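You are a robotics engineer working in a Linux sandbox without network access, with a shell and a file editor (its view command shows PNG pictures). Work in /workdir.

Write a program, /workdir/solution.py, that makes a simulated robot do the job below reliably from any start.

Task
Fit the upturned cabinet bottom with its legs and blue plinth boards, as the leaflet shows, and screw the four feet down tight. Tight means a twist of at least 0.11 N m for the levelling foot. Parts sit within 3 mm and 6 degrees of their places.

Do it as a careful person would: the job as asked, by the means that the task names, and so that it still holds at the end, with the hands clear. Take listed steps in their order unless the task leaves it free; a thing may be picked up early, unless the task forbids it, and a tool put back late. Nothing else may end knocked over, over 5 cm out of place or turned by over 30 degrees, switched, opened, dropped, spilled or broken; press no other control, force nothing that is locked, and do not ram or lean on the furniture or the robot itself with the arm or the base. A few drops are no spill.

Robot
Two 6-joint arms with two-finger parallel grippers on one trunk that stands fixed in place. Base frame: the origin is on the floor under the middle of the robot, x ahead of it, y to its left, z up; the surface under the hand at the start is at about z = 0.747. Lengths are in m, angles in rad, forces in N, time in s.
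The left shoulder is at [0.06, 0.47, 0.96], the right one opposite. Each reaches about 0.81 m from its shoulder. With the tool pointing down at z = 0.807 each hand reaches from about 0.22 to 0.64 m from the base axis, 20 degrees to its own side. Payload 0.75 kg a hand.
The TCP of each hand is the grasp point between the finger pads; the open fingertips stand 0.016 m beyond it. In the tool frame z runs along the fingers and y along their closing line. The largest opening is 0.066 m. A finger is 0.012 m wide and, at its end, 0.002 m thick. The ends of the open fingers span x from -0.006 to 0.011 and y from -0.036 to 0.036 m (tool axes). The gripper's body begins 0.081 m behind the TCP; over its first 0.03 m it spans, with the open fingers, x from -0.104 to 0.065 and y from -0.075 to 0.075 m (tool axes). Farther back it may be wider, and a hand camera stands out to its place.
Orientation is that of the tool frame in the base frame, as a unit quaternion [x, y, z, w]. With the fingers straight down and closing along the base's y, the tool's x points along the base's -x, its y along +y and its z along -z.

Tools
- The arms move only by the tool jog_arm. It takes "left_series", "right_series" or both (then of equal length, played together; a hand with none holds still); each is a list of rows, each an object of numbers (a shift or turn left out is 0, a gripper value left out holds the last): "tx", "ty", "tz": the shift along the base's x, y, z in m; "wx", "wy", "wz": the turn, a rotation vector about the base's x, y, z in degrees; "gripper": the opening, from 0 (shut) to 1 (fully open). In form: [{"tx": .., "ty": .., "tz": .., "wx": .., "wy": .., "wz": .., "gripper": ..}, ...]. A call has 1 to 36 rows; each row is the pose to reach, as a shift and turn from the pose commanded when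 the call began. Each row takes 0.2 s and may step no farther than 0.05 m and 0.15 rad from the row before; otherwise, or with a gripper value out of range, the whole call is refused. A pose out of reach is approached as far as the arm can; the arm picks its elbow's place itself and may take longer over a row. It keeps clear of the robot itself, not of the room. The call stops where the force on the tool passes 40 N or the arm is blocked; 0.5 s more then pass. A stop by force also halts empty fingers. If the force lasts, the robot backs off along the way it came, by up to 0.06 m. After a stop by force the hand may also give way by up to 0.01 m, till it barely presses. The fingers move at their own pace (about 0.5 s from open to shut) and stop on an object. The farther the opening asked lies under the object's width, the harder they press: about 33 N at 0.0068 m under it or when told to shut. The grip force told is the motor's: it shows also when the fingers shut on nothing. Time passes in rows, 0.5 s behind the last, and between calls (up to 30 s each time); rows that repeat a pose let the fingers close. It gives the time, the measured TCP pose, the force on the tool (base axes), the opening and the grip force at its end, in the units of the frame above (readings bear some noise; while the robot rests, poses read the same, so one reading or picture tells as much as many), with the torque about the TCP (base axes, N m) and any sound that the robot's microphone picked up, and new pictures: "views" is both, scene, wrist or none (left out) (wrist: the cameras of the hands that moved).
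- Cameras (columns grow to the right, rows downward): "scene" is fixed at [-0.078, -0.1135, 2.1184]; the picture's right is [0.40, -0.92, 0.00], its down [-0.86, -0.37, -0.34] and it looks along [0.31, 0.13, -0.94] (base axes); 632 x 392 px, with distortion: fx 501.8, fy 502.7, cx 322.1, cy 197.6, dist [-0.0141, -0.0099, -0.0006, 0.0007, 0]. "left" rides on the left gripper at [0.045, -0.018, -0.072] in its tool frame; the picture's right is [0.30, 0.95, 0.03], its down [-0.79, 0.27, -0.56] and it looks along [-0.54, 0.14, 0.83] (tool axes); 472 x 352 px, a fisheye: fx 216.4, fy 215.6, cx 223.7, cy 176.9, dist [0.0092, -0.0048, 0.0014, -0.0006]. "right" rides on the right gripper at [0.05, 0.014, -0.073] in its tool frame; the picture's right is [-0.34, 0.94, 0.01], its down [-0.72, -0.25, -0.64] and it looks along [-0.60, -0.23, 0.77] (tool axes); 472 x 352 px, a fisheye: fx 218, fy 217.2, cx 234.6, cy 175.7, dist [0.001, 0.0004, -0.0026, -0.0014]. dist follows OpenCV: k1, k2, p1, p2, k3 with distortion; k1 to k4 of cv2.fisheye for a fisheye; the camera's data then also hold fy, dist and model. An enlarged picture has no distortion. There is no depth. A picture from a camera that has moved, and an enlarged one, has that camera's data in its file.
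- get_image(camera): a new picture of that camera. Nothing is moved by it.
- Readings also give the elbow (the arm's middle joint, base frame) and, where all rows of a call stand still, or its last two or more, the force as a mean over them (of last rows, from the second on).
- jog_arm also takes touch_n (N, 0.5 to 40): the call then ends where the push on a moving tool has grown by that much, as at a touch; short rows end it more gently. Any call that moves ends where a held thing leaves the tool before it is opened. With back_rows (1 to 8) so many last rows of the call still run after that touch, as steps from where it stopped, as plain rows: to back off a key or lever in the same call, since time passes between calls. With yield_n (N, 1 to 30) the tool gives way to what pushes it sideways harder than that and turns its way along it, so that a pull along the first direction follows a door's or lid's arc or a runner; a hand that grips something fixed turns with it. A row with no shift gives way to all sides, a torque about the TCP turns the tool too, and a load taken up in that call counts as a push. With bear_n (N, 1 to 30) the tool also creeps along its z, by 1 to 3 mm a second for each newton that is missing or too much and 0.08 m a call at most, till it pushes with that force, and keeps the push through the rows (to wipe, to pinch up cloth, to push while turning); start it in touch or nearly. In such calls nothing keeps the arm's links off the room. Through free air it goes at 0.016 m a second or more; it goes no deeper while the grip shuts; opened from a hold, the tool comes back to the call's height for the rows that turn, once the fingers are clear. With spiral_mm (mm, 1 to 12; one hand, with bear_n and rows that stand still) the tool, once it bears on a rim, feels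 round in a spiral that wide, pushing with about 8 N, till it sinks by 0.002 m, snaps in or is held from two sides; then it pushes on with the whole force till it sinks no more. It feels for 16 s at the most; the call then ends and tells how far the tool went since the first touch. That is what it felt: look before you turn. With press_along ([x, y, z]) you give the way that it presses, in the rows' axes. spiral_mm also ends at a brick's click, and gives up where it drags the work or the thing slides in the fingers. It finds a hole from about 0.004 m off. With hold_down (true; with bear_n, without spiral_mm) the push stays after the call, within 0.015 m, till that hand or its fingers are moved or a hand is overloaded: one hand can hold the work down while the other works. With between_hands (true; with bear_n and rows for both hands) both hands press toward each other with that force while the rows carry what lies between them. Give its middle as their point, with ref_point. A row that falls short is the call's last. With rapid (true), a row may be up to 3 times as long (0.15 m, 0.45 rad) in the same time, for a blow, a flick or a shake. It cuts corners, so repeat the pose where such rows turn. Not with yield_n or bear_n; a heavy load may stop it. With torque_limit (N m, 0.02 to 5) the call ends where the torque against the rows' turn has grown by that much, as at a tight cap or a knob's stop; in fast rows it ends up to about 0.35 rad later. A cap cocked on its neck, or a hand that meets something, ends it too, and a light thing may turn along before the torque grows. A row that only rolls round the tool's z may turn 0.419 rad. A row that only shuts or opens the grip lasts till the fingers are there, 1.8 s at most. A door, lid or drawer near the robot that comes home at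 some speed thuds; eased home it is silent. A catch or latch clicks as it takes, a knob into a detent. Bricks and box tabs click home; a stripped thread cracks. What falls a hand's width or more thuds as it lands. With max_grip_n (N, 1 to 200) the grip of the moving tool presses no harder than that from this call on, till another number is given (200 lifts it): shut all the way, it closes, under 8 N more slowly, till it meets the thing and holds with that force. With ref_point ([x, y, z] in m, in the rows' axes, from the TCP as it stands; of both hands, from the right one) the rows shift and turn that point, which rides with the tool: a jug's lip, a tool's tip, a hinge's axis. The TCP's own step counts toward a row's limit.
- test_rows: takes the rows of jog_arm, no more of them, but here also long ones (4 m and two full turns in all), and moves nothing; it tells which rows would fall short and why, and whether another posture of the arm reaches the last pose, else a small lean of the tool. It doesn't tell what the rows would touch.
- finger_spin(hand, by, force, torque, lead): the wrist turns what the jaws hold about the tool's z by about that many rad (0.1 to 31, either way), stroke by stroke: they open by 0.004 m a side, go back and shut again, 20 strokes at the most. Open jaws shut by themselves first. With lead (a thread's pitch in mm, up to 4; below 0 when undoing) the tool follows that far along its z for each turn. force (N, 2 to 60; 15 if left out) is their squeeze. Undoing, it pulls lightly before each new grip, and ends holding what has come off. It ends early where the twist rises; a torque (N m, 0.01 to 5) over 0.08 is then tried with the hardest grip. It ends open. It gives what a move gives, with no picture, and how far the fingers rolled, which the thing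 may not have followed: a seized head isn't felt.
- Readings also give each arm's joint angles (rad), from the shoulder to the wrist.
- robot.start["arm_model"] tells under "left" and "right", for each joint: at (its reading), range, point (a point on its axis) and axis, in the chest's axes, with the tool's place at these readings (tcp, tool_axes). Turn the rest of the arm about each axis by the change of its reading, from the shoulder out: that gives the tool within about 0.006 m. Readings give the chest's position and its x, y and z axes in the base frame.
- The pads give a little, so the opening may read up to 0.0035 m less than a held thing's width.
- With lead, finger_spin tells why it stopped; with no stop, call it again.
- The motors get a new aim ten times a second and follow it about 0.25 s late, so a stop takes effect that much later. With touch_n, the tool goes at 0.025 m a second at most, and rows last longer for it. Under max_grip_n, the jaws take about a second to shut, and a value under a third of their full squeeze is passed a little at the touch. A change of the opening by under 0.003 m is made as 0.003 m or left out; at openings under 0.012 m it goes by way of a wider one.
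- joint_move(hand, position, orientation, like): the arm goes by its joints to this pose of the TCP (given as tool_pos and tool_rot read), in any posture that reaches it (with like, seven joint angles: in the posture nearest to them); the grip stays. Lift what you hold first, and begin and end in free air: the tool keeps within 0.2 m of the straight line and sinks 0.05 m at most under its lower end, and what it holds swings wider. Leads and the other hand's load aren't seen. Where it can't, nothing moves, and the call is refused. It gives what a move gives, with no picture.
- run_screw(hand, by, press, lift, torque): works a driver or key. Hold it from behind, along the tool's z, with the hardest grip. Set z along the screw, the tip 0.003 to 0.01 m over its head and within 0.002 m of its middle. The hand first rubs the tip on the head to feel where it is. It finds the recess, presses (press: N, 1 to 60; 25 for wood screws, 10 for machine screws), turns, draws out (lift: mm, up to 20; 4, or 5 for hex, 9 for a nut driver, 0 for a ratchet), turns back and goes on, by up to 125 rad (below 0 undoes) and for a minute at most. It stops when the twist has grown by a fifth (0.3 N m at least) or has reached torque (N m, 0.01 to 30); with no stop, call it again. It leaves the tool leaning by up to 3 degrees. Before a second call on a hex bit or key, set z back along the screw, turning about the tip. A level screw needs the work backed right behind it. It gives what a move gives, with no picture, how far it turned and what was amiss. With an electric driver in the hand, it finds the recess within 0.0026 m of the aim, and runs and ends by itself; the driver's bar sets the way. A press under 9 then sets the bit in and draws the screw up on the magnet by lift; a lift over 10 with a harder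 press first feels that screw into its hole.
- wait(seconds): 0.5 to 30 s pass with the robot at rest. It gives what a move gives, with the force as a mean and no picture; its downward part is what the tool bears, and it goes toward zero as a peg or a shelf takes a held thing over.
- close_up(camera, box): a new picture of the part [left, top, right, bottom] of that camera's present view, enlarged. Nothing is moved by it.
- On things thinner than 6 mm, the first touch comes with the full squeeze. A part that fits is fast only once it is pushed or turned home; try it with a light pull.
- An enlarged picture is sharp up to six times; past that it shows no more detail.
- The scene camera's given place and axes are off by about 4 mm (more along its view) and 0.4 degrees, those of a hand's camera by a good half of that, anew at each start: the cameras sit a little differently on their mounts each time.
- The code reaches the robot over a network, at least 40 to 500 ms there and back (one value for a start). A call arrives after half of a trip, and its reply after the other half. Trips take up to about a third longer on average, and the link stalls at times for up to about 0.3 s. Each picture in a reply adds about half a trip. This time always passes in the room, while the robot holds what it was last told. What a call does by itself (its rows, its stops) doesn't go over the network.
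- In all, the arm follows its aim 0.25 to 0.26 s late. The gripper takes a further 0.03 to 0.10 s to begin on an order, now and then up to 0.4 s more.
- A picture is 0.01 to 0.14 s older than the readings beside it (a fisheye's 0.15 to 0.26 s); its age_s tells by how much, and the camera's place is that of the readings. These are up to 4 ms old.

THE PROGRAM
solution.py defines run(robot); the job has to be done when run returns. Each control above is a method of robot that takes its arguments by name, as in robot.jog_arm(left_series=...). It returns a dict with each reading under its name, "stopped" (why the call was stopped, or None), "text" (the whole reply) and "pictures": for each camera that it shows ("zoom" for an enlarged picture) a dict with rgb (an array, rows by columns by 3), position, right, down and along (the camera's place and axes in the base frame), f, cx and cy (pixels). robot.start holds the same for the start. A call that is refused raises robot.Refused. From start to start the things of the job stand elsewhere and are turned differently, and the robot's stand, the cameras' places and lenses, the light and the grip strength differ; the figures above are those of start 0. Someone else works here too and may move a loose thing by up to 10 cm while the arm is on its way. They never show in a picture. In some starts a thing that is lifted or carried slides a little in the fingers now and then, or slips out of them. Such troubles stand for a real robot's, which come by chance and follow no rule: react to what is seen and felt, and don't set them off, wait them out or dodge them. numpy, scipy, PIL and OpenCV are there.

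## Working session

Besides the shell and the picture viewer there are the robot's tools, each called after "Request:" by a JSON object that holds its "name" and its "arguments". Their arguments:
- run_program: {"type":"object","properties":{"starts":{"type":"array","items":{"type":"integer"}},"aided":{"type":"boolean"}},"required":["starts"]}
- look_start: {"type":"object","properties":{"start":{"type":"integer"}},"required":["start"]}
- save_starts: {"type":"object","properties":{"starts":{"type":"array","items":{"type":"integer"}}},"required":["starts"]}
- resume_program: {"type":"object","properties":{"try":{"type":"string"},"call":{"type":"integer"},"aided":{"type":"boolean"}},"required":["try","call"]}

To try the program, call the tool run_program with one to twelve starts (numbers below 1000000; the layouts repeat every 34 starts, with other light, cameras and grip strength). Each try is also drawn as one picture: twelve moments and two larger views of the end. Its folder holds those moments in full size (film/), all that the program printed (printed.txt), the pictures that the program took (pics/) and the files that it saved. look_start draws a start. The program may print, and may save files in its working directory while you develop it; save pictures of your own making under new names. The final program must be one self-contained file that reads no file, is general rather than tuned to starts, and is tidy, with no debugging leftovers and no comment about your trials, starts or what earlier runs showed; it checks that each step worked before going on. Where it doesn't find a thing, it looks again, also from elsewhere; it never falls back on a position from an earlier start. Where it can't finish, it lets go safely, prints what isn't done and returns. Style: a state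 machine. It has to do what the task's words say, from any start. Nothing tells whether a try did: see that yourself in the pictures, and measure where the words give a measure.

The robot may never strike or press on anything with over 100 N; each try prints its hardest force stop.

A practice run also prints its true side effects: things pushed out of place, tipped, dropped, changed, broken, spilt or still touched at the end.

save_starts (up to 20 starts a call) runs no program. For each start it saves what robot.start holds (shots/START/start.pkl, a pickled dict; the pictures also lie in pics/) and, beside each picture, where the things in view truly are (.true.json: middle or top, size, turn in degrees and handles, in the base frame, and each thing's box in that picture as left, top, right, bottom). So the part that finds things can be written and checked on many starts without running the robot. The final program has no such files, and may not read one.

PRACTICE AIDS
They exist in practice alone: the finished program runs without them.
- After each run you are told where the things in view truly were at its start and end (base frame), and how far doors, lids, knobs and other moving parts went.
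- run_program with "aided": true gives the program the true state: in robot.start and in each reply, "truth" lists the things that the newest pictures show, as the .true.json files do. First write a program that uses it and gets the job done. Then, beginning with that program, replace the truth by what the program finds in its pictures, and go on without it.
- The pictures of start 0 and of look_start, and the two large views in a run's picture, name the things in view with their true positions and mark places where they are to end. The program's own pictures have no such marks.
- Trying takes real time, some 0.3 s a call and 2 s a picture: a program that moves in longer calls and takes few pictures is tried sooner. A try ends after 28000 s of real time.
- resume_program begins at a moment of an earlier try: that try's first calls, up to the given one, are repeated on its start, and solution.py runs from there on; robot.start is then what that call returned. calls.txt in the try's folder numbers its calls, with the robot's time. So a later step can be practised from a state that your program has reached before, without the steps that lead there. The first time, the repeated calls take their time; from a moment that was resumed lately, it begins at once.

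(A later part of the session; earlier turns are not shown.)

```bash
cd /workdir; cat src/h_kit.py; cat src/e_arm.py
```

```text
# ---------------------------------------------------------------- what is known of the work

class Part:
    """A loose part: its pose, the evidence on which it was found, and whether that was from near by."""

    def __init__(self, kind, T, evidence, inspected):
        self.kind, self.T, self.evidence, self.inspected = kind, T, evidence, inspected


class Slot:
    """Where a part belongs: its pose on the panel, how many turns of it fit, how deep it goes in,
    and the points of the part that enter first.

    A short board is unhooked if it has left a groove; it is then put aside until the rest is right."""

    def __init__(self, name, kind, place, yaw, turns, depth, *leads):
        self.name, self.kind, self.turns = name, kind, turns
        self.place, self.yaw, self.depth, self.leads = np.array(place, float), yaw, depth, np.array(leads, float)
        self.rise = 85 if kind in ('long', 'short') else depth + 25
        self.done = self.unhooked = False
        self.moves = self.tries = self.jams = self.twists = self.turned = self.reopened = 0


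def list_slots():
    """The leaflet's steps in their order, each with its far row first."""
    d = DIM
    sides, rows = ((1, 'left'), (-1, 'right')), ((-1, 'far'), (1, 'near'))
    corners = [(f'{row} {side}', i * d['leg_x'], j * d['leg_y']) for j, row in rows for i, side in sides]
    leg_top = d['floor_z'] + d['leg_z']
    collars = [(i * d['leg_x'], d['collar_y'], d['collar_low']) for i, _ in sides]
    tongues = [(i * d['short_x'], 0, 0) for i, _ in sides]
    return ([Slot(n + ' socket', 'socket', (x, y, 0), 0, 2, d['dowel_z'], -d['dowel_z'] * Z) for n, x, y in corners]
            + [Slot(n + ' leg', 'leg', (x, y, d['floor_z']), 0, 4, d['cup_z'] - d['floor_z'], 0 * Z) for n, x, y in corners]
            + [Slot(n + ' long board', 'long', (0, j * (d['leg_y'] + d['collar_y']), 0), np.pi * (j > 0), 1,
                    leg_top - d['collar_low'], *collars) for j, n in rows]
            + [Slot(n + ' short board', 'short', (i * d['groove_x'], 0, 0), np.pi / 2, 2, d['board_z'], *tongues)
               for i, n in sides]
            + [Slot(n + ' foot', 'foot', (x, y, leg_top), 0, 24, d['stem_z'], -d['stem_z'] * Z) for n, x, y in corners])


class Kit:
    """The panel's pose P, the kit's scale k, the slots and the loose parts.

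    Letdowns note where a part was not found or could not be taken, and with which pose of the hand.
    Bumps are places where a part that was to be put down met something."""

    def __init__(self):
        self.models = build_shapes(DIM)
        self.slots, self.obstacles = list_slots(), Solids()
        self.loose, self.letdowns, self.bumps = [], [], []
        self.settle(pose(), 0.96)

    def settle(self, P, k):
        self.P, self.k = P, k
        self.shapes = {kind: shape.scaled(k * MM) for kind, shape in self.models.items()}
        self.fittings = kit_fittings().scaled(k * MM).moved(P)
        self._templates, self._grasps = {}, {}

    def template(self, kind):
        if kind not in self._templates:
            self._templates[kind] = Template(self.shapes[kind])
        return self._templates[kind]

    def grasps(self, kind):
        if kind not in self._grasps:
            self._grasps[kind] = Grasps(kind, self.shapes[kind], self.k)
        return self._grasps[kind]

    def point(self, x, y, z=0):
        return at(self.P, np.array([x, y, z]) * self.k * MM)

    def middle(self, part):
        return at(part.T, self.shapes[part.kind].middle)

    def homes(self, slot):
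        """The poses in which a part is right in this slot."""
        yaws = slot.yaw + np.arange(slot.turns) * 2 * np.pi / slot.turns
        return self.P @ pose(rot(np.outer(yaws, Z)), slot.place * self.k * MM)

    def misfit(self, slot, T):
        """The step from the nearest right pose in a slot to this one."""
        homes = self.homes(slot)
        steps = gap(homes, T, at(homes, self.shapes[slot.kind].middle))
        return steps[norm(steps[:, 3:]).argmin()]

    def started(self, slot, part):
        """Whether a loose part stands in this slot, all the way or not."""
        step = self.misfit(slot, part.T)
        was_in = slot.turned or slot.unhooked
        sway, mouth = np.array([13, slot.depth + 4] if was_in else [7, slot.depth - 2]) * self.k * MM
        return part.kind == slot.kind and norm(step[:2]) < sway and step[2] < mouth and norm(step[3:]) < 14 * DEG

    def slot_of(self, part):
        return next((slot for slot in self.slots if not slot.done and self.started(slot, part)), None)

    def open_slots(self):
        taken = [self.slot_of(part) for part in self.loose]
        return [slot for slot in self.slots if not slot.done and (slot in taken or not slot.unhooked)]

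    def reopen(self, slot, fit):
        """Counts the part of a slot as loose again, or as gone if the fit doesn't show it."""
        slot.done, slot.moves, slot.tries = False, min(slot.moves, 50), 0
        slot.reopened += 1
        if fit.score > 0.3:
            self.loose.append(Part(slot.kind, fit.T, 9, True))
        else:
            slot.twists = slot.turned = 0

    def on_panel(self, part):
        return (abs(at(inv(self.P), self.middle(part))[:2]) < self.shapes['panel'].solids.half[0, :2]).all()

    def mate(self, point):
        """The slot of the fitted part that is nearest to a point, if one is near."""
        near = [(self.shapes[s.kind].solids.moved(self.homes(s)[0]).distance(point), s) for s in self.slots if s.done]
        return min(near + [(0.02, None)], key=lambda pair: pair[0])[1]

    def off_grooves(self, fits, slot):
        """How far the worse end of a short board stands beside its groove, by these fits of the slots' parts."""
        ends = apply(fits[slot].T, slot.leads * self.k * MM)
        seen = [min(apply(inv(fit.T), ends), key=lambda end: end[1]) for s, fit in fits.items() if s.kind == 'long']
        return max((abs(abs(end[0]) - DIM['groove_x'] * self.k * MM) for end in seen), default=0.0)

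    def work(self, but=None, edged=('socket', 'leg', 'long', 'short')):
        """The panel with all that is fitted, as one shape that has the edges of these kinds only."""
        work = self.shapes['panel']
        for slot in self.slots:
            if slot.done and slot is not but:
                shape = self.shapes[slot.kind].moved(inv(self.P) @ self.homes(slot)[0])
                work += shape if slot.kind in edged else Shape(shape.solids)
        return work

    def loose_solids(self, but=None):
        return sum((self.shapes[p.kind].solids.moved(p.T) for p in self.loose if p is not but), Solids())

    def fixtures(self):
        """What stands on the kit board and isn't loose."""
        return self.fittings + self.work().solids.moved(self.P)

    def solids(self, but=None):
        return KIT_BOARD.scaled(self.k * MM).moved(self.P) + self.fixtures() + self.obstacles + self.loose_solids(but)

    def terrain(self, but=None):
        return Terrain(self.solids(but), self.point(0, 0, TABLE_Z)[2])

    def ground(self, points, panel=False):
        """The level of the table, the kit board or, if asked for, the panel under points given in the panel's frame."""
        x, y, _ = np.moveaxis(points, -1, 0) / (self.k * MM)
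        level = np.where((abs(x) < 375) & (abs(y - 25) < 160), MAT_Z, TABLE_Z) * MM
        return np.where(panel & (abs(x) < DIM['panel_x']) & (abs(y) < DIM['panel_y']), 0, level)

    def missing(self):
        """How many parts of each kind are needed but not found."""
        counts = {kind: 0 for kind in Scout.WORTH}
        for slot in self.slots:
            counts[slot.kind] += not slot.done
        for part in self.loose:
            counts[part.kind] -= 1
        return counts

    def mistrust(self, kind, poses):
        """What speaks against a part at these poses: letdowns there, or the table's edge, which looks like one."""
        middles = at(poses, self.shapes[kind].middle)
        return (2.0 * (apply(inv(self.P), middles)[:, 1] > 0.183)
                + sum(norm(middles - spot) < 0.02 for which, spot, _ in self.letdowns if which == kind))

    def shunning(self, tools):
        """Added costs for poses of the hand that are like one that has failed."""
        steps = [gap(tool, tools) for _, _, tool in self.letdowns]
        return sum(3.0 * ((norm(s[:, :3]) < 0.015) & (norm(s[:, 3:]) < 0.4)) for s in steps) + np.zeros(len(tools))


# ---------------------------------------------------------------- one arm with its gripper and camera

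FULL_OPEN = 0.066
STRAIGHT_ELBOW = 0.2
DOWN = np.diag([-1.0, 1.0, -1.0])
DEAD_BAND = np.array([4.5, 11.5, 7.0, 2.3, 1.0, 6.0]) * 1e-3

# The ends of a finger's straight edges in millimetres, in the tool's frame with y counted from the pad.
FINGER_EDGES = np.array([[(-1.53, 0, 15.01), (-27.18, 7.01, -56.71)], [(-1.5, 0, 15.62), (8.0, 0, 15.74)],
                         [(8.55, 1.75, 15.41), (17.24, 20.81, -28.21)], [(1.08, 2.12, -5.17), (-17.66, 7.17, -57.69)],
                         [(2.76, 2.22, -5.39), (10.69, 6.05, -44.87)], [(-16.0, 7.07, -56.01), (3.0, 7.21, -56.02)]])


def finger_wires(width):
    rows = []
    for side in (-1, 1):
        for a, b in (FINGER_EDGES * MM + width / 2 * Y) * [1, side, 1]:
            points = a + np.outer(spaced(0.08, 0.92, min(0.14, 2.5 * MM / norm(b - a))), b - a)
            rows.append(rows_of(points, unit(b - a), -side * Y, -side * Y, 0))
    return Shape(edges=np.vstack(rows), faces=rows_of([(0.05, 0, -0.07)], Z, ANY))


def finger_section(z):
    """Lowest x, highest x and thickness of a finger at this place along the tool."""
    d = 16 * MM - z
    return -2 * MM - 0.35 * d, 9.5 * MM + 0.23 * d, min(2.2 * MM + 0.43 * d, 30 * MM)


def finger_solids(width):
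    solids = Solids()
    ends = np.array([16, 10, 3, -5, -15, -27, -42, -60]) * MM
    for z1, z0 in zip(ends, ends[1:]):
        x0, x1, thick = finger_section(z0)
        for side in (-1, 1):
            solids += Solids.box((x0, side * (width / 2 + (16 * MM - z1) / 11), z0),
                                 (x1, side * (width / 2 + thick), z1 + MM))
    for side in (-1, 1):
        solids += Solids.box((-15 * MM, side * (width / 2 + 2 * MM), -81 * MM), (15 * MM, side * 75 * MM, -57 * MM))
    return solids


class Arm:
    """Moves one hand to poses given in the world that the cameras see."""

    def __init__(self, robot, side):
        self.robot, self.side, self.other = robot, side, None
        start = robot.start
        self.chain = Chain(start['arm_model'][side], np.array(start['chest position']))
        self.play, self.held = np.zeros(6), None
        self.reading = self._read(start)
        self.told_mount = inv(self.reading) @ View(start['pictures'][side]).T
        self.calibration = Calibration(self.chain, self.told_mount)
        self._absorb(start)
        self._anchor()
        self.first_posture = self.posture
        self.lens = self._view(start['pictures'][side])

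    def _read(self, reply):
        return pose(Rotation.from_quat(reply[self.side + '_tool_rot']).as_matrix(), reply[self.side + '_tool_pos'])

    def _absorb(self, reply):
        before, self.reading = self.reading, self._read(reply)
        self.calibration.moved(self.chain.angles(self.reading) - self.chain.angles(before))
        self.clock, self.width = reply['clock'], reply[self.side + '_gripper_width']
        self.force = np.array(reply[self.side + '_force'])
        self.posture = [float(angle) for angle in reply[self.side + '_joint angles']]

    @property
    def T(self):
        return self.calibration.tool(self.reading)

    @property
    def camera(self):
        return self.calibration.camera(self.reading)

    def slack(self, T):
        return self.chain.slack(self.calibration.reading_for(T))

    def _command(self, q, play):
        return self.chain.tool(q + play - self.chain.sag(q))

    def _anchor(self):
        """Takes the place where the arm has come to rest as the one that it was sent to."""
        self.command, self.load = self._command(self.chain.angles(self.reading), self.play), 0.0

    def jog(self, steps, width=None, **options):
        """Plays rows given as steps from the present command, and keeps track of that command."""
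        rows = [dict(zip(('tx', 'ty', 'tz', 'wx', 'wy', 'wz'), map(float, np.r_[s[:3], s[3:] / DEG]))) for s in steps]
        if width is not None:
            rows[0]['gripper'] = float(np.clip(width / FULL_OPEN, 0, 1))
        reply = self.robot.jog_arm(**{self.side + '_series': rows}, **options)
        self._absorb(reply)
        self.command = nudge(self.command, np.asarray(steps[-1], float))
        if reply['stopped']:
            self.other._absorb(reply)
            for arm in (self, self.other):
                arm.play = arm.play / 2
                arm._anchor()
        return reply

    def follow(self, joints, width=None, free=True, **options):
        """Moves through these joint readings, making up for the joints' friction and sag."""
        plays, self.load = [self.play], 0.0
        for change in np.diff(np.r_[[self.chain.angles(self.reading)], joints], axis=0):
            plays.append(np.clip(plays[-1] + 8 * change, -DEAD_BAND, DEAD_BAND))
        path = [self.command]
        for command in self._command(joints, np.array(plays[1:])):
            last, step = path[-1], gap(path[-1], command)
            n = int(np.ceil(max(norm(step[:3]) / 0.048, norm(step[3:]) / 0.145, 0.1)))
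            path += [nudge(last, step * i / n) for i in range(1, n + 1)]
        for i in range(1, len(path), 36):
            reply = self.jog(gap(self.command, np.array(path[i:i + 36])), width, **options)
            if reply['stopped']:
                return reply
        self.play = plays[-1]
        if free and abs(self.force[2]) < 9:
            error = gap(self.chain.tool(joints[-1]), self.reading)
            self.command = nudge(self.command, (0.7 if norm(error[:3]) < 4 * MM else 0.9) * error)
        return reply

    def joints(self, T, spare=4.5 * MM):
        return self.chain.angles(self.calibration.reading_for(T), spare)

    def unlock(self):
        """Brings an elbow or wrist that has passed its straight position back to the posture of the start."""
        if self.posture[3] < STRAIGHT_ELBOW + 0.02 or abs(self.posture[4]) > 2.3 or self.posture[5] < 0:
            T = self.chain.tool(self.chain.angles(shift(0.04 * Z) @ self.reading, 0.025))
            self._absorb(self.robot.joint_move(
                hand=self.side, position=T[:3, 3].tolist(), like=self.first_posture[:6] + [0.0],
                orientation=Rotation.from_matrix(T[:3, :3]).as_quat().tolist()))
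            self._anchor()

    def straight(self, T, pace, start=None):
        """The joint readings along a straight line to a pose, at so much a row."""
        here = self.T if start is None else start
        step = gap(here, T)
        n = int(np.ceil(max(norm(step[:3]) / pace, norm(step[3:]) / min(0.12, 8 * pace), 0.1)))
        return self.joints(nudge(here, np.outer(np.arange(1, n + 1) / n, step)))

    def swing(self, T, riders, level, width=None):
        """Goes to a pose by the joints, keeping these points of the tool over a level on the way."""
        def raised(poses):
            return shift(np.maximum(level - apply(poses, riders)[..., 2].min(-1), 0)[..., None] * Z) @ poses
        self.unlock()
        here = self.T
        a, b = self.joints(raised(here)), self.joints(raised(T))
        n = int(abs(b - a) @ [17, 17, 12, 6, 6, 7] / 1.3) + 1
        across = self.calibration.tool(self.chain.tool(a + np.outer(np.arange(1, n + 1) / n, b - a)))
        return self.follow(np.r_[self.straight(raised(here), 0.02), self.joints(raised(across), 0.012),
                                 self.straight(T, 0.02, raised(T))], width)

    def vantage(self, target, distance, yaw):
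        """A pose from which the camera has the target in the part of its picture that the fingers leave free."""
        mount = self.calibration.mount
        outward = rot(heading(target - self.chain.shoulder) * Z) @ -Y
        R = rot(np.outer(np.arange(0, 61, 5) * DEG, outward)) @ rot(yaw * Z) @ DOWN
        poses = pose(R, target - R @ at(mount, distance * unit(np.array([0, -0.33, 1]))))
        return poses[np.minimum(self.slack(poses), 0.015).argmax()]

    def line(self, T, pace=0.02, width=None, **options):
        return self.follow(self.straight(T, pace), width, **options)

    def poise(self, T, way=-Z, point=(0, 0, 0), within=1.5 * MM, tries=3):
        """Comes to a pose with every joint already turning as it will along the way beyond."""
        q = self.joints(T)
        onward = self.joints(shift(5 * MM * way) @ T) - q
        run_up = onward + np.where(onward < -2e-4, -1, 1) * (0.4 * DEAD_BAND + 0.003)
        for _ in range(tries):
            lead_in = self.straight(self.chain.tool(q - run_up) @ inv(self.chain.tool(q)) @ T, 0.015)[:-1]
            if self.follow(np.r_[lead_in, q - np.outer([1, 1, 0.6, 0.3, 0, 0], run_up)])['stopped']:
                break
            error = gap(self.T, T, at(self.T, point))
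            if norm(np.cross(error[:3], way)) < within and abs(error[:3] @ way) < 3 * MM and norm(error[3:]) < 0.7 * DEG:
                break
            if self.force @ way < -12:
                break

    def descend(self, T, way):
        """Goes along the way to a pose, with a second go if it ends off it; tells whether it got there."""
        for _ in range(2):
            stopped = self.line(T, 0.008, free=False)['stopped']
            short = gap(self.T, T)[:3] @ way
            if stopped or (short > 3 * MM and self.force @ way < -9):
                return False
            self._anchor()
            if abs(short) < 2.5 * MM:
                break
        return short < 5 * MM

    def push(self, T, point, force, step):
        """Goes down toward a pose, pressing harder where it is held up, up to this force.

        Each joint is led by what the force bends it, so that nothing is shoved sideways."""
        levers = self.chain.levers(T, point) @ -Z
        bend = levers * self.chain.SOFTNESS
        stiffness = 1 / (levers @ bend)
        left = (at(self.T, point) - at(T, point))[2]
        for _ in range(40):
            load = self.load
            if load >= force or left < 0:
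                break
            stride = min(step, (force - load) / stiffness + MM, left + MM)
            q = self.joints(shift((left - stride / 2) * Z) @ T) + bend * (load + stiffness * stride / 2)
            if self.follow(np.array([q, q]), free=False)['stopped']:
                break
            before, left = left, (at(self.T, point) - at(T, point))[2]
            self.load = max(0.0, load + stiffness * (stride - before + left))

    def wind(self, poses, point, force, **options):
        """Goes through these poses while bearing down on a point of the tool with this force."""
        bend = np.array([self.chain.levers(T, point) @ -Z for T in poses]) * self.chain.SOFTNESS
        return self.follow(self.joints(poses) + force * bend, free=False, **options)

    def relax(self):
        """Stops pressing, and stays where it is."""
        self.play, self.load = np.zeros(6), 0.0
        step = gap(self.command, self._command(self.chain.angles(self.reading), self.play))
        self.jog(np.outer([0.33, 0.67, 1], step))

    def grip(self, width, **options):
        return self.jog(np.zeros((2, 6)), width, **options)

    @property
    def carried(self):
        """The pose of the part in the hand; held is that pose as the camera sees it."""
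        return self.camera @ self.held

    def tool_for(self, T):
        return T @ inv(self.held) @ inv(self.calibration.bracket())

    def _view(self, picture):
        view = View(picture)
        view.arm = self
        view.reading = self.reading = view.T @ inv(self.told_mount)
        view.shade(finger_solids(self.width).moved(inv(self.calibration.bracket())))
        view.T = self.camera
        return view

    def look(self):
        self.lens = self._view(self.robot.get_image(camera=self.side)['pictures'][self.side])
        return self.lens

    def gauge(self):
        """Measures by the fingers how the camera truly sits on the hand; tells whether it saw them."""
        view = self.look()
        view.T, view.riders = self.told_mount, Solids()
        fit = search(finger_wires(self.width), pose(), [view], covariance(2.7 * MM, 0.005), tries=8000)
        if fit.score > 0.72:
            self.calibration.remount(inv(fit.T) @ self.told_mount)
        return fit.score > 0.72

    def zoom(self, points, margin=12):
        """An enlarged picture that holds these points."""
        self.lens.T = self.camera
        uv = np.clip(self.lens.project(points), 0, self.lens.size)
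        half = np.clip((uv.max(0) - uv.min(0)).max() / 2 + margin, 60, 172)
        middle = np.clip((uv.max(0) + uv.min(0)) / 2, half, self.lens.size - half)
        box = [int(c) for c in np.r_[middle - half, middle + half]]
        return self._view(self.robot.close_up(camera=self.side, box=box)['pictures']['zoom'])
```

```bash
cd /workdir; cat src/doc.txt; cat src/f_plan.py; cat src/b_shapes.py
```

```text
"""Fits the upturned cabinet bottom with its sockets, legs, plinth boards and feet, in the leaflet's order.

The parts are found by fitting edge models to the hand cameras' pictures, and each arm's errors are
tracked by where its camera sees the work. Job is the state machine:

    gauge > seek_panel > survey > choose > approach > grasp > carry > enter > seat or screw > release > verify

and back to choose, until review has measured the finished work. A part that lies badly goes by way of
set_down, one that sticks by way of back_out, and one that is missing is sought in inspect and hunt.
"""


# ---------------------------------------------------------------- room to move, grasps and regrasps

FULL_TURN = np.arange(0, 360, 4) * DEG
PAD = np.array([3, 0, 7]) * MM


class Terrain:
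    """A map of heights that tells how far points are from whatever stands on the table."""

    CELL = 1.5 * MM
    CORNER = np.array([0.05, -0.75])
    RADII = np.array([0, 1, 2, 3, 4, 6, 8, 11]) * CELL

    def __init__(self, solids, ground):
        self.height = np.full((620, 1100), ground, np.float32)
        for T, half, is_round in zip(solids.T, solids.half, solids.is_round):
            extent = abs(T[:2, :3]) @ half
            low, high = self._cells(T[:2, 3] - extent), self._cells(T[:2, 3] + extent) + 1
            window = self.height[low[0]:high[0], low[1]:high[1]]
            xy = (np.stack(np.indices(window.shape), -1) + low) * self.CELL + self.CORNER
            p, up = (xy - T[:2, 3]) @ T[:2, :3], np.where(abs(T[2, :3]) < 1e-6, 1e-6, T[2, :3])
            a, b = (-half - 0.3 * MM - p) / up, (half + 0.3 * MM - p) / up
            top = np.maximum(a, b).min(-1)
            hit = np.minimum(a, b).max(-1) < top
            if is_round and abs(up[2]) > 0.98:
                hit &= norm(p[..., :2]) < half[0] + MM
            np.maximum(window, np.where(hit, top + T[2, 3], 0), out=window, casting='unsafe')
        sizes = np.rint(2 * self.RADII / self.CELL).astype(int) + 1
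        self.grown = np.stack([cv2.dilate(self.height, cv2.getStructuringElement(cv2.MORPH_ELLIPSE, (n, n)))
                               for n in sizes], -1)

    def _cells(self, xy):
        return np.clip(np.rint((xy - self.CORNER) / self.CELL).astype(int), 0, np.array(self.height.shape) - 1)

    def heights(self, points):
        ij = self._cells(points[..., :2])
        return self.grown[ij[..., 0], ij[..., 1]]

    def clearance(self, points):
        above = points[..., 2:].astype(np.float32) - self.heights(points)
        beside = np.sqrt((np.maximum(above, 0) ** 2 + self.RADII.astype(np.float32) ** 2).min(-1))
        return np.where(above[..., 0] < 0, above[..., 0], beside)


def hand_points(width):
    """Points on the fingers and the gripper's body, and the room that each of them needs."""
    points = []
    for z in np.array([16, 10, 3, -5, -14, -24, -35, -47, -60, -75]) * MM:
        x0, x1, thick = finger_section(max(z, -60 * MM))
        points += [(x, side * (width / 2 + y), z) for x in (x0, (x0 + x1) / 2, x1)
                   for y in (0, thick) for side in (-1, 1)]
    for x0, x1, y, z0, z1 in np.array([(-35, 35, 75, -111, -81), (-104, -35, 35, -150, -81),
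                                       (35, 68, 33, -111, -59), (-38, 38, 38, -230, -150)]) * MM:
        xs, ys = (np.linspace(a, b, int((b - a) / 0.017) + 2) for a, b in ((x0, x1), (-y, y)))
        points += [(a, b, z1) for a in xs for b in ys]
        points += [(a, b, z0) for a in (x0, x1) for b in (-y, 0, y)]
    points = np.array(points)
    return points, np.interp(-points[:, 2], [-0.016, 0.03, 0.07], [1.0 * MM, 2.0 * MM, 5 * MM])


def way_in(T):
    """The steepest way down that lies in the plane of the finger pads."""
    return unit(T[2, 1] * T[:3, 1] - Z)


class Grasps:
    """The ways to hold one kind of part: the tool's poses in the part's frame, and their costs."""

    def __init__(self, kind, shape, k):
        d, pad = DIM, np.array([2, 0, 12]) * MM if kind == 'foot' else PAD
        if kind == 'socket':
            width, axes, spots = 2 * d['cup'], (X, Y), [((0, 0, 17.5), 0)]
        elif kind == 'leg':
            width, axes, spots = 2 * d['leg'], (X, Y), [((0, 0, 54), 0), ((0, 0, 38), 0.5), ((0, 0, 17), 0.8)]
        elif kind == 'foot':
            width, spots = 2 * d['foot_r'], [((0, 0, 6), 0)]
            axes = [rot(i * np.pi / 12 * Z) @ X for i in range(12)]
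        else:
            offsets = (0, 15, 30) if kind == 'short' else (0, 20, 40, 75, 105)
            width, axes = 2 * d['board'], (Y,)
            spots = [((s * x, 0, 53), (x / 45) ** 2) for x in offsets for s in ((-1, 1) if x else (1,))]
            spots += [((0, 0, 62), 2)]
        self.width = width * k * MM
        self.opening = min(self.width + 16 * MM, FULL_OPEN)
        poses, costs = [], []
        leans = np.arange(-180, 180, 7.5) if kind in ('socket', 'leg', 'foot') else np.arange(-60, 61, 7.5)
        for (spot, cost), axis, side, lean in itertools.product(spots, axes, (-1, 1), leans):
            R = np.c_[np.cross(side * axis, -Z), side * axis, -Z] @ rot(lean * DEG * Y)
            for shallow in range(1 + (abs(lean) > dict(socket=50, leg=25, foot=115).get(kind, 180))):
                poses.append(pose(R, np.array(spot) * k * MM - R @ (pad + shallow * 4.5 * MM * Z)))
                costs.append(cost + shallow)
        poses = np.array(poses)
        clear = shape.solids.distance(apply(poses, hand_points(self.width + 3 * MM)[0])).min(1) > 0.5 * MM
        self.poses, self.costs = poses[clear], np.array(costs)[clear]


def pose_costs(arm, tools, terrain, opening, rise=0.05, squeeze=0.0):
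    """How awkward it is for an arm to bring its open hand to each of these poses from so far above.

    The squeeze is how much of its margin of room the hand may give up."""
    shape, tools = tools.shape[:-2], tools.reshape(-1, 4, 4)
    costs = np.full(len(tools), np.inf)
    lean = np.arccos(np.clip(-tools[:, 2, 2], -1, 1))
    index = np.flatnonzero((lean < 62 * DEG) & (abs(tools[:, 2, 1]) < 0.8)
                           & (norm(arm.chain.wrist(tools) - arm.chain.shoulder) < arm.chain.reach + 0.03))
    if not len(index):
        return costs.reshape(shape)
    readings = arm.calibration.reading_for(tools[index], rounds=1)
    slack = np.minimum(arm.chain.slack(readings), arm.chain.slack(shift(rise * Z) @ readings) + 2 * MM)
    spin = arm.chain.angles(readings)[:, 5]
    index, spin, slack = index[slack > 0], spin[slack > 0], slack[slack > 0]
    points, needs = hand_points(opening)
    room = in_batches(lambda some: (terrain.clearance(apply(some, points)) - needs).min(1), tools[index], 1000)
    wants = np.maximum(1 - np.array([room / (4 * MM), slack / 0.015, slack / 0.04]), 0)
    costs[index] = np.where(room < -squeeze, np.inf,
                            (lean[index] / (30 * DEG)) ** 2 + 0.03 * spin ** 2 + [2, 1.5, 0.9] @ wants ** 2)
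    return costs.reshape(shape)


class Move:
    """One arm takes a part with this grasp and puts it at the goal; final tells a place from a stop on the way.

    A grasp with a skew doesn't meet the part's faces squarely, so the part may turn in it.
    The drift is how far beside its aim the arm has been seen to land the part."""

    def __init__(self, cost, arm, grasp, opening, goal, final, skew=0.0):
        self.cost, self.arm, self.grasp, self.opening = cost, arm, grasp, opening
        self.goal, self.final, self.skew, self.drift = goal, final, skew, np.zeros(3)


def cost_table(arms, grasps, poses, terrain, opening, **options):
    """A row of costs for each pose of a part, with a column for each arm and grasp."""
    def rows(some):
        tools = some[:, None] @ grasps.poses
        return np.hstack([pose_costs(arm, tools, terrain, opening, **options) + grasps.costs / 2 for arm in arms])
    return in_batches(rows, poses, 30)


def onward_costs(ends, between, tolls):
    """For each stop, arm and grasp: the cost of getting a part to a goal once it is put down so.

    ends and between are the cost tables of the goals and of the stops."""
    remaining = np.full(len(between), np.inf)
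    for _ in range(4):
        by_grasp = np.r_[ends, between + remaining[:, None]].min(0)
        remaining = (between + by_grasp).min(1) + tolls
    return between + remaining[:, None]


def sweep(T, axis, angles):
    """The poses that T passes in turning clockwise about the upright line through a point."""
    return nudge(T, np.outer(angles, np.r_[0, 0, 0, -Z]), axis)


def run_lengths(good):
    """For each place round a circle: how many good places follow one another from there on."""
    return np.cumprod([np.roll(good, -i, 0) for i in range(len(good))], 0).sum(0)


def stroke_lengths(arm, tools, terrain, opening):
    """For each pose of a sweep: through how many of the poses the hand can turn on from there."""
    return run_lengths(np.isfinite(pose_costs(arm, tools, terrain, opening, 0.035)) & (arm.slack(tools) > 4 * MM))


def plan_stroke(arms, grasps, T, seat, terrain):
    """The grasp from which a foot that stands in its leg can be turned farthest."""
    moves, seat = [], pose(rot(heading(T[:3, 0]) * Z), seat[:3, 3])
    for arm, grasp in itertools.product(arms, grasps.poses[(grasps.poses[:, 0, 1] > 0.999) & (grasps.poses[:, 2, 2] < -0.5)]):
        tools = sweep(seat @ grasp, seat[:3, 3], FULL_TURN)
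        lengths = stroke_lengths(arm, tools, terrain, grasps.opening)
        cost = (1 + (np.arccos(min(1, -grasp[2, 2])) / (40 * DEG)) ** 2) / lengths.max() if lengths.max() > 5 else np.inf
        moves.append(Move(cost, arm, inv(pose(T[:3, :3], seat[:3, 3])) @ tools[lengths.argmax()],
                          grasps.opening, seat, True))
    return min(moves, key=lambda move: move.cost)


def resting_places(kind, shape, P, k, terrain, tilt):
    """Free places where a part can be put down with this tilt, and the cost of using each."""
    def spread_out(places, turns=12):
        spins = turn(np.outer(np.arange(turns) * 2 * np.pi / turns, Z))
        return (P @ shift(np.array(places) * k * MM)[:, None] @ spins).reshape(-1, 4, 4)
    places = list(itertools.product(range(-360, 361, 16), (-116, -60, -20, 0, 20, 60, 110, 145, 176), (0, MAT_Z)))
    grounds = spread_out(places + TRAY_LANDS * (kind == 'foot' and tilt > 0))
    R, points = rot(tilt * DEG * X), thin(shape.points, 120)
    turned = shape.points @ R.T
    low = turned[:, 2].min()
    sole = thin(shape.points[turned[:, 2] < low + 2.5 * MM], 16)
    poses = grounds @ pose(R, -R @ sole.mean(0) * [1, 1, 0] - low * Z)
    ground, body = grounds[:, 2, 3:], apply(poses, points)
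    free = (terrain.heights(body)[..., 4] < np.maximum(body[..., 2] - 4 * MM, ground + MM)).all(1)
    borne = (terrain.heights(apply(poses, 1.3 * sole - 0.3 * sole.mean(0)))[..., 0] > ground - MM).all(1)
    poses = poses[free & borne]
    costs = np.full(len(poses), 4.0 if tilt else 3.0 + 3 * (kind in NESTS))
    if kind in NESTS and not tilt:
        nests = spread_out(NESTS[kind], 2 if kind == 'socket' else 8)
        nests = nests[(terrain.heights(apply(nests, points))[..., 4] < nests[:, 2, 3:] + 3 * MM).all(1)]
        poses, costs = np.r_[poses, nests], np.r_[costs, np.full(len(nests), 3.0)]
    order = np.argsort(norm(poses[:, :2, 3] - [0.33, 0]) + np.random.default_rng(0).uniform(0, 0.25, len(poses)) + 0.05 * costs)
    return poses[order[:160]], costs[order[:160]]


# ---------------------------------------------------------------- models of the kit

DARK, GREY, BLUE, PLY, WHITE, ANY = range(6)

# The kit's proportions in millimetres. Its true size is measured at run time.
DIM = dict(
    panel_x=135.15, panel_y=88.2, panel_z=16.0, leg_x=75.0, leg_y=38.15, dowel_x=16.0, hole_r=3.93,
    flange_x=22.95, flange_y=19.98, flange_z=3.8, cup=16.8, cup_in=13.46, cup_z=26.0, floor_z=4.0,
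    dowel_r=3.6, dowel_z=10.0,
    leg=12.88, leg_z=69.85, bore_r=8.3,
    foot_r=21.03, lobe=0.62, foot_z=11.8, disc_r=14.73, stem_r=7.0, stem_z=14.1,
    long_x=126.75, board=5.98, board_z=69.7, groove_x=112.1, groove=6.5, groove_y=2.1,
    collar_y=30.08, collar=17.18, collar_in=13.91, collar_low=37.9, collar_high=49.6,
    short_x=64.95)
LOBES = 14

# The turns about its x axis, in degrees, with which a part lies on level ground when it doesn't stand.
LYING = dict(socket=(-98, -30, 30, 98, 180), leg=(90, 180), foot=(45, 90, 180), long=(-44, 90), short=(90,))


class Shape:
    """A rigid model: its solids, points along its edges and points on its faces.

    An edge row holds point, tangent, the normals of the two faces and whether it
    only shows as an outline. A face row holds point, normal and material."""

    def __init__(self, solids=Solids(), edges=np.zeros((0, 13)), faces=np.zeros((0, 7))):
        self.solids, self.edges, self.faces = solids, edges, faces

    def __add__(self, other):
        return Shape(self.solids + other.solids, np.r_[self.edges, other.edges],
                     np.r_[self.faces, other.faces])

    def moved(self, T):
        edges, faces = self.edges.copy(), self.faces.copy()
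        for rows, count in ((edges, 4), (faces, 2)):
            for i in range(count):
                rows[:, 3 * i:3 * i + 3] = rows[:, 3 * i:3 * i + 3] @ T[:3, :3].T
            rows[:, :3] += T[:3, 3]
        return Shape(self.solids.moved(T), edges, faces)

    def scaled(self, k):
        edges, faces = self.edges.copy(), self.faces.copy()
        edges[:, :3] *= k
        faces[:, :3] *= k
        return Shape(self.solids.scaled(k), edges, faces)

    def fused(self):
        """Without the edges and faces that vanish where the solids meet."""
        p, a, b = self.edges[:, :3], self.edges[:, 6:9], self.edges[:, 9:12]
        filled = [self.solids.distance(p + 0.2 * (i * a + j * b)) < 0
                  for i, j in ((1, 1), (1, -1), (-1, 1))]
        square = abs(a).max(1) * abs(b).max(1) - abs((a * b).sum(1)) > 0.999
        keep = ~square | ~np.any(filled, 0)
        free = self.solids.distance(self.faces[:, :3] + 0.3 * self.faces[:, 3:6]) > 0
        return Shape(self.solids, self.edges[keep], self.faces[free])

    def middle(self):
        return (self.faces[:, :3].min(0) + self.faces[:, :3].max(0)) / 2

    def flip(self):
        """The turn that swaps top and bottom."""
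        return nudge(pose(), np.r_[0, 0, 0, np.pi * X], self.middle)

    def points(self):
        return np.r_[self.edges[:, :3], self.faces[:, :3]]

    def corners(self):
        return self.points[np.unique((self.points @ all_ways(60).T).argmax(0))]


def rows_of(*columns):
    count = len(columns[0])
    return np.hstack([np.broadcast_to(np.asarray(c, float), (count, np.shape(c)[-1] if np.ndim(c) else 1))
                      for c in columns])


def spaced(a, b, pitch):
    n = max(1, round(abs(b - a) / pitch))
    return a + (b - a) * (np.arange(n) + 0.5) / n


def block(low, high, paint, pitch=2.3):
    """A box; paint gives one material, or those of its -x, +x, -y, +y, -z and +z faces."""
    ends = np.sort([low, high], 0).T
    paint = np.broadcast_to(paint, 6)
    axes = np.eye(3)
    edges, faces = [], []
    for i, j, k in ((0, 1, 2), (1, 2, 0), (2, 0, 1)):
        for a, b in itertools.product((0, 1), repeat=2):
            p = np.outer(spaced(*ends[i], pitch), axes[i]) + ends[j, a] * axes[j] + ends[k, b] * axes[k]
            edges.append(rows_of(p, axes[i], (2 * a - 1) * axes[j], (2 * b - 1) * axes[k], 0))
        for a in (0, 1):
            p = np.array([ends[i, a] * axes[i] + u * axes[j] + v * axes[k]
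                          for u in spaced(*ends[j], 2.4 * pitch) for v in spaced(*ends[k], 2.4 * pitch)])
            faces.append(rows_of(p, (2 * a - 1) * axes[i], paint[2 * i + a]))
    return Shape(Solids.box(low, high), np.vstack(edges), np.vstack(faces))


def frame(centre, outer, inner, z0, z1, paint):
    """Four walls round a square opening."""
    walls = Shape()
    for s in (-1, 1):
        walls += block((s * inner, -outer, z0), (s * outer, outer, z1), paint)
        walls += block((-inner, s * inner, z0), (inner, s * outer, z1), paint)
    return walls.moved(shift(centre))


def outline(radius, count):
    """Points, tangents and outward normals of a closed curve round the z axis."""
    a = (np.arange(count) + 0.5) * 2 * np.pi / count

    def curve(t):
        return np.c_[np.cos(t), np.sin(t), 0 * t] * np.reshape(radius(t) if callable(radius) else radius, (-1, 1))
    tangent = unit(curve(a + 1e-4) - curve(a - 1e-4))
    return curve(a), tangent, np.cross(tangent, Z)


def circle(radius, z, count=24):
    """The edge of a hole or of a patch in a face that looks up."""
    p, tangent, _ = outline(radius, count)
    return Shape(edges=rows_of(p + z * Z, tangent, Z, Z, 0))


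def patch(radii, z, normal, paint):
    p = np.vstack([outline(r, max(3, round(1.3 * r)))[0] for r in radii])
    return Shape(faces=rows_of(p + z * Z, normal, paint))


def drum(radius, core, z0, z1, count, rims):
    """The dark side of a cylinder, with a rim at the ends named in rims (-1, 1)."""
    p, tangent, normal = outline(radius, count)
    edges = [rows_of(p + (z1 if s > 0 else z0) * Z, tangent, normal, s * Z, 0) for s in rims]
    before, after = unit(normal + np.roll(normal, 1, 0)), unit(normal + np.roll(normal, -1, 0))
    edges += [rows_of(p + z * Z, Z, before, after, 1) for z in spaced(z0, z1, 2.3)]
    faces = [rows_of(p[::3] + z * Z, normal[::3], DARK) for z in spaced(z0, z1, 6)]
    return Shape(Solids.box((-core, -core, z0), (core, core, z1), True), np.vstack(edges), np.vstack(faces))


def build_shapes(d):
    """All parts in millimetres, each with its origin on the face that it sits on."""
    panel = block((-d['panel_x'], -d['panel_y'], -d['panel_z']), (d['panel_x'], d['panel_y'], 0),
                  [ANY] * 5 + [WHITE], 4)
    panel.edges = panel.edges[panel.edges[:, 2] > -0.01]
    for i, j, k in itertools.product((-1, 1), repeat=3):
        panel += circle(d['hole_r'], 0, 16).moved(shift((i * d['leg_x'] + k * d['dowel_x'], j * d['leg_y'], 0)))

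    socket = block((-d['flange_x'], -d['flange_y'], 0), (d['flange_x'], d['flange_y'], d['flange_z']), DARK)
    socket = (socket + frame((0, 0, 0), d['cup'], d['cup_in'], d['flange_z'], d['cup_z'], DARK)).fused()
    for s in (-1, 1):
        dowel = drum(d['dowel_r'], d['dowel_r'], -d['dowel_z'] + 2, 0, 18, ())
        socket += (dowel + patch([1], -d['dowel_z'], -Z, DARK)).moved(shift(s * d['dowel_x'] * X))

    leg = block((-d['leg'], -d['leg'], 0), (d['leg'], d['leg'], d['leg_z']), GREY)
    leg.faces = leg.faces[(leg.faces[:, 5] < 0.5) | (norm(leg.faces[:, :2]) > d['bore_r'] + 2)]
    leg += circle(d['bore_r'], d['leg_z']) + patch([2, 4, 5], d['leg_z'], Z, DARK)

    foot = drum(lambda a: d['foot_r'] + d['lobe'] * np.cos(LOBES * a), d['foot_r'] - d['lobe'],
                0, d['foot_z'], 6 * LOBES, (-1, 1))
    foot += drum(d['stem_r'], d['stem_r'], -d['stem_z'], 0, 24, (-1,)) + circle(d['disc_r'], d['foot_z'], 40)
    foot += patch([3, 7, 11], d['foot_z'], Z, GREY) + patch([16], d['foot_z'], Z, DARK)
    foot += patch([11, 16], 0, -Z, DARK) + patch([4], -d['stem_z'], -Z, DARK)

    t, top, paint = d['board'], d['board_z'], [PLY, PLY, BLUE, PLY, PLY, PLY]
    near, far = d['groove_x'] - d['groove'], d['groove_x'] + d['groove']
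    long = block((-d['long_x'], -t, 0), (d['long_x'], d['groove_y'], top), paint, 4)
    for x0, x1 in ((-d['long_x'], -far), (-near, near), (far, d['long_x'])):
        long += block((x0, d['groove_y'], 0), (x1, t, top), paint, 4)
    for s in (-1, 1):
        x, y = s * d['leg_x'], d['collar_y']
        long += frame((x, y, 0), d['collar'], d['collar_in'], d['collar_low'], d['collar_high'], DARK)
        long += block((x - d['collar'], t, d['collar_low']), (x + d['collar'], y - d['collar'], d['collar_high']), DARK)

    short = block((-d['short_x'], -t, 0), (d['short_x'], t, top), [PLY, PLY, BLUE, BLUE, PLY, PLY], 3)
    return dict(panel=panel, socket=socket, leg=leg, foot=foot, long=long.fused(), short=short)


MAT_Z, TABLE_Z = -16, -27.5
KIT_BOARD = Solids.box((-380, -140, TABLE_Z), (380, 190, MAT_Z))

# Where the kit board holds a part that doesn't stand well: in the tray's pockets and between the rails.
NESTS = dict(socket=[(x, 144, -5) for x in range(-120, 121, 15)],
             foot=[(-199.5, y, 1.5) for y in (-63.5, 2.5, 68.5, 134.5)] + [(x, 144, -2) for x in range(-120, 121, 40)])
TRAY_LANDS = [(-199.5, y, -2) for y in (-30.5, 35.5, 101.5)]


def kit_fittings():
    """The trays and pegs on the kit board, in the panel's frame (+y toward the robot)."""
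    boxes = [(-144, 144, 127, 135, -5), (-144, 144, 153, 161, -5), (-221, -179, -86, 162, -2), (-288, -256, -89, 160, 2)]
    boxes += [(i * 110, i * 146, j * 63, j * 99, -2) for i in (-1, 1) for j in (-1, 1)]
    boxes += [(x - 4, x + 4, y - 8, y + 8, 8) for x in (-329, -350) for y in (135, 66, -25, -94)]
    boxes += [(x - 5, x + 5, y - 8, y + 8, 16) for x in (212, 232, 302, 322) for y in (130, -65)]
    return sum((Solids.box((x0, y0, TABLE_Z), (x1, y1, top)) for x0, x1, y0, y1, top in boxes), Solids())
```

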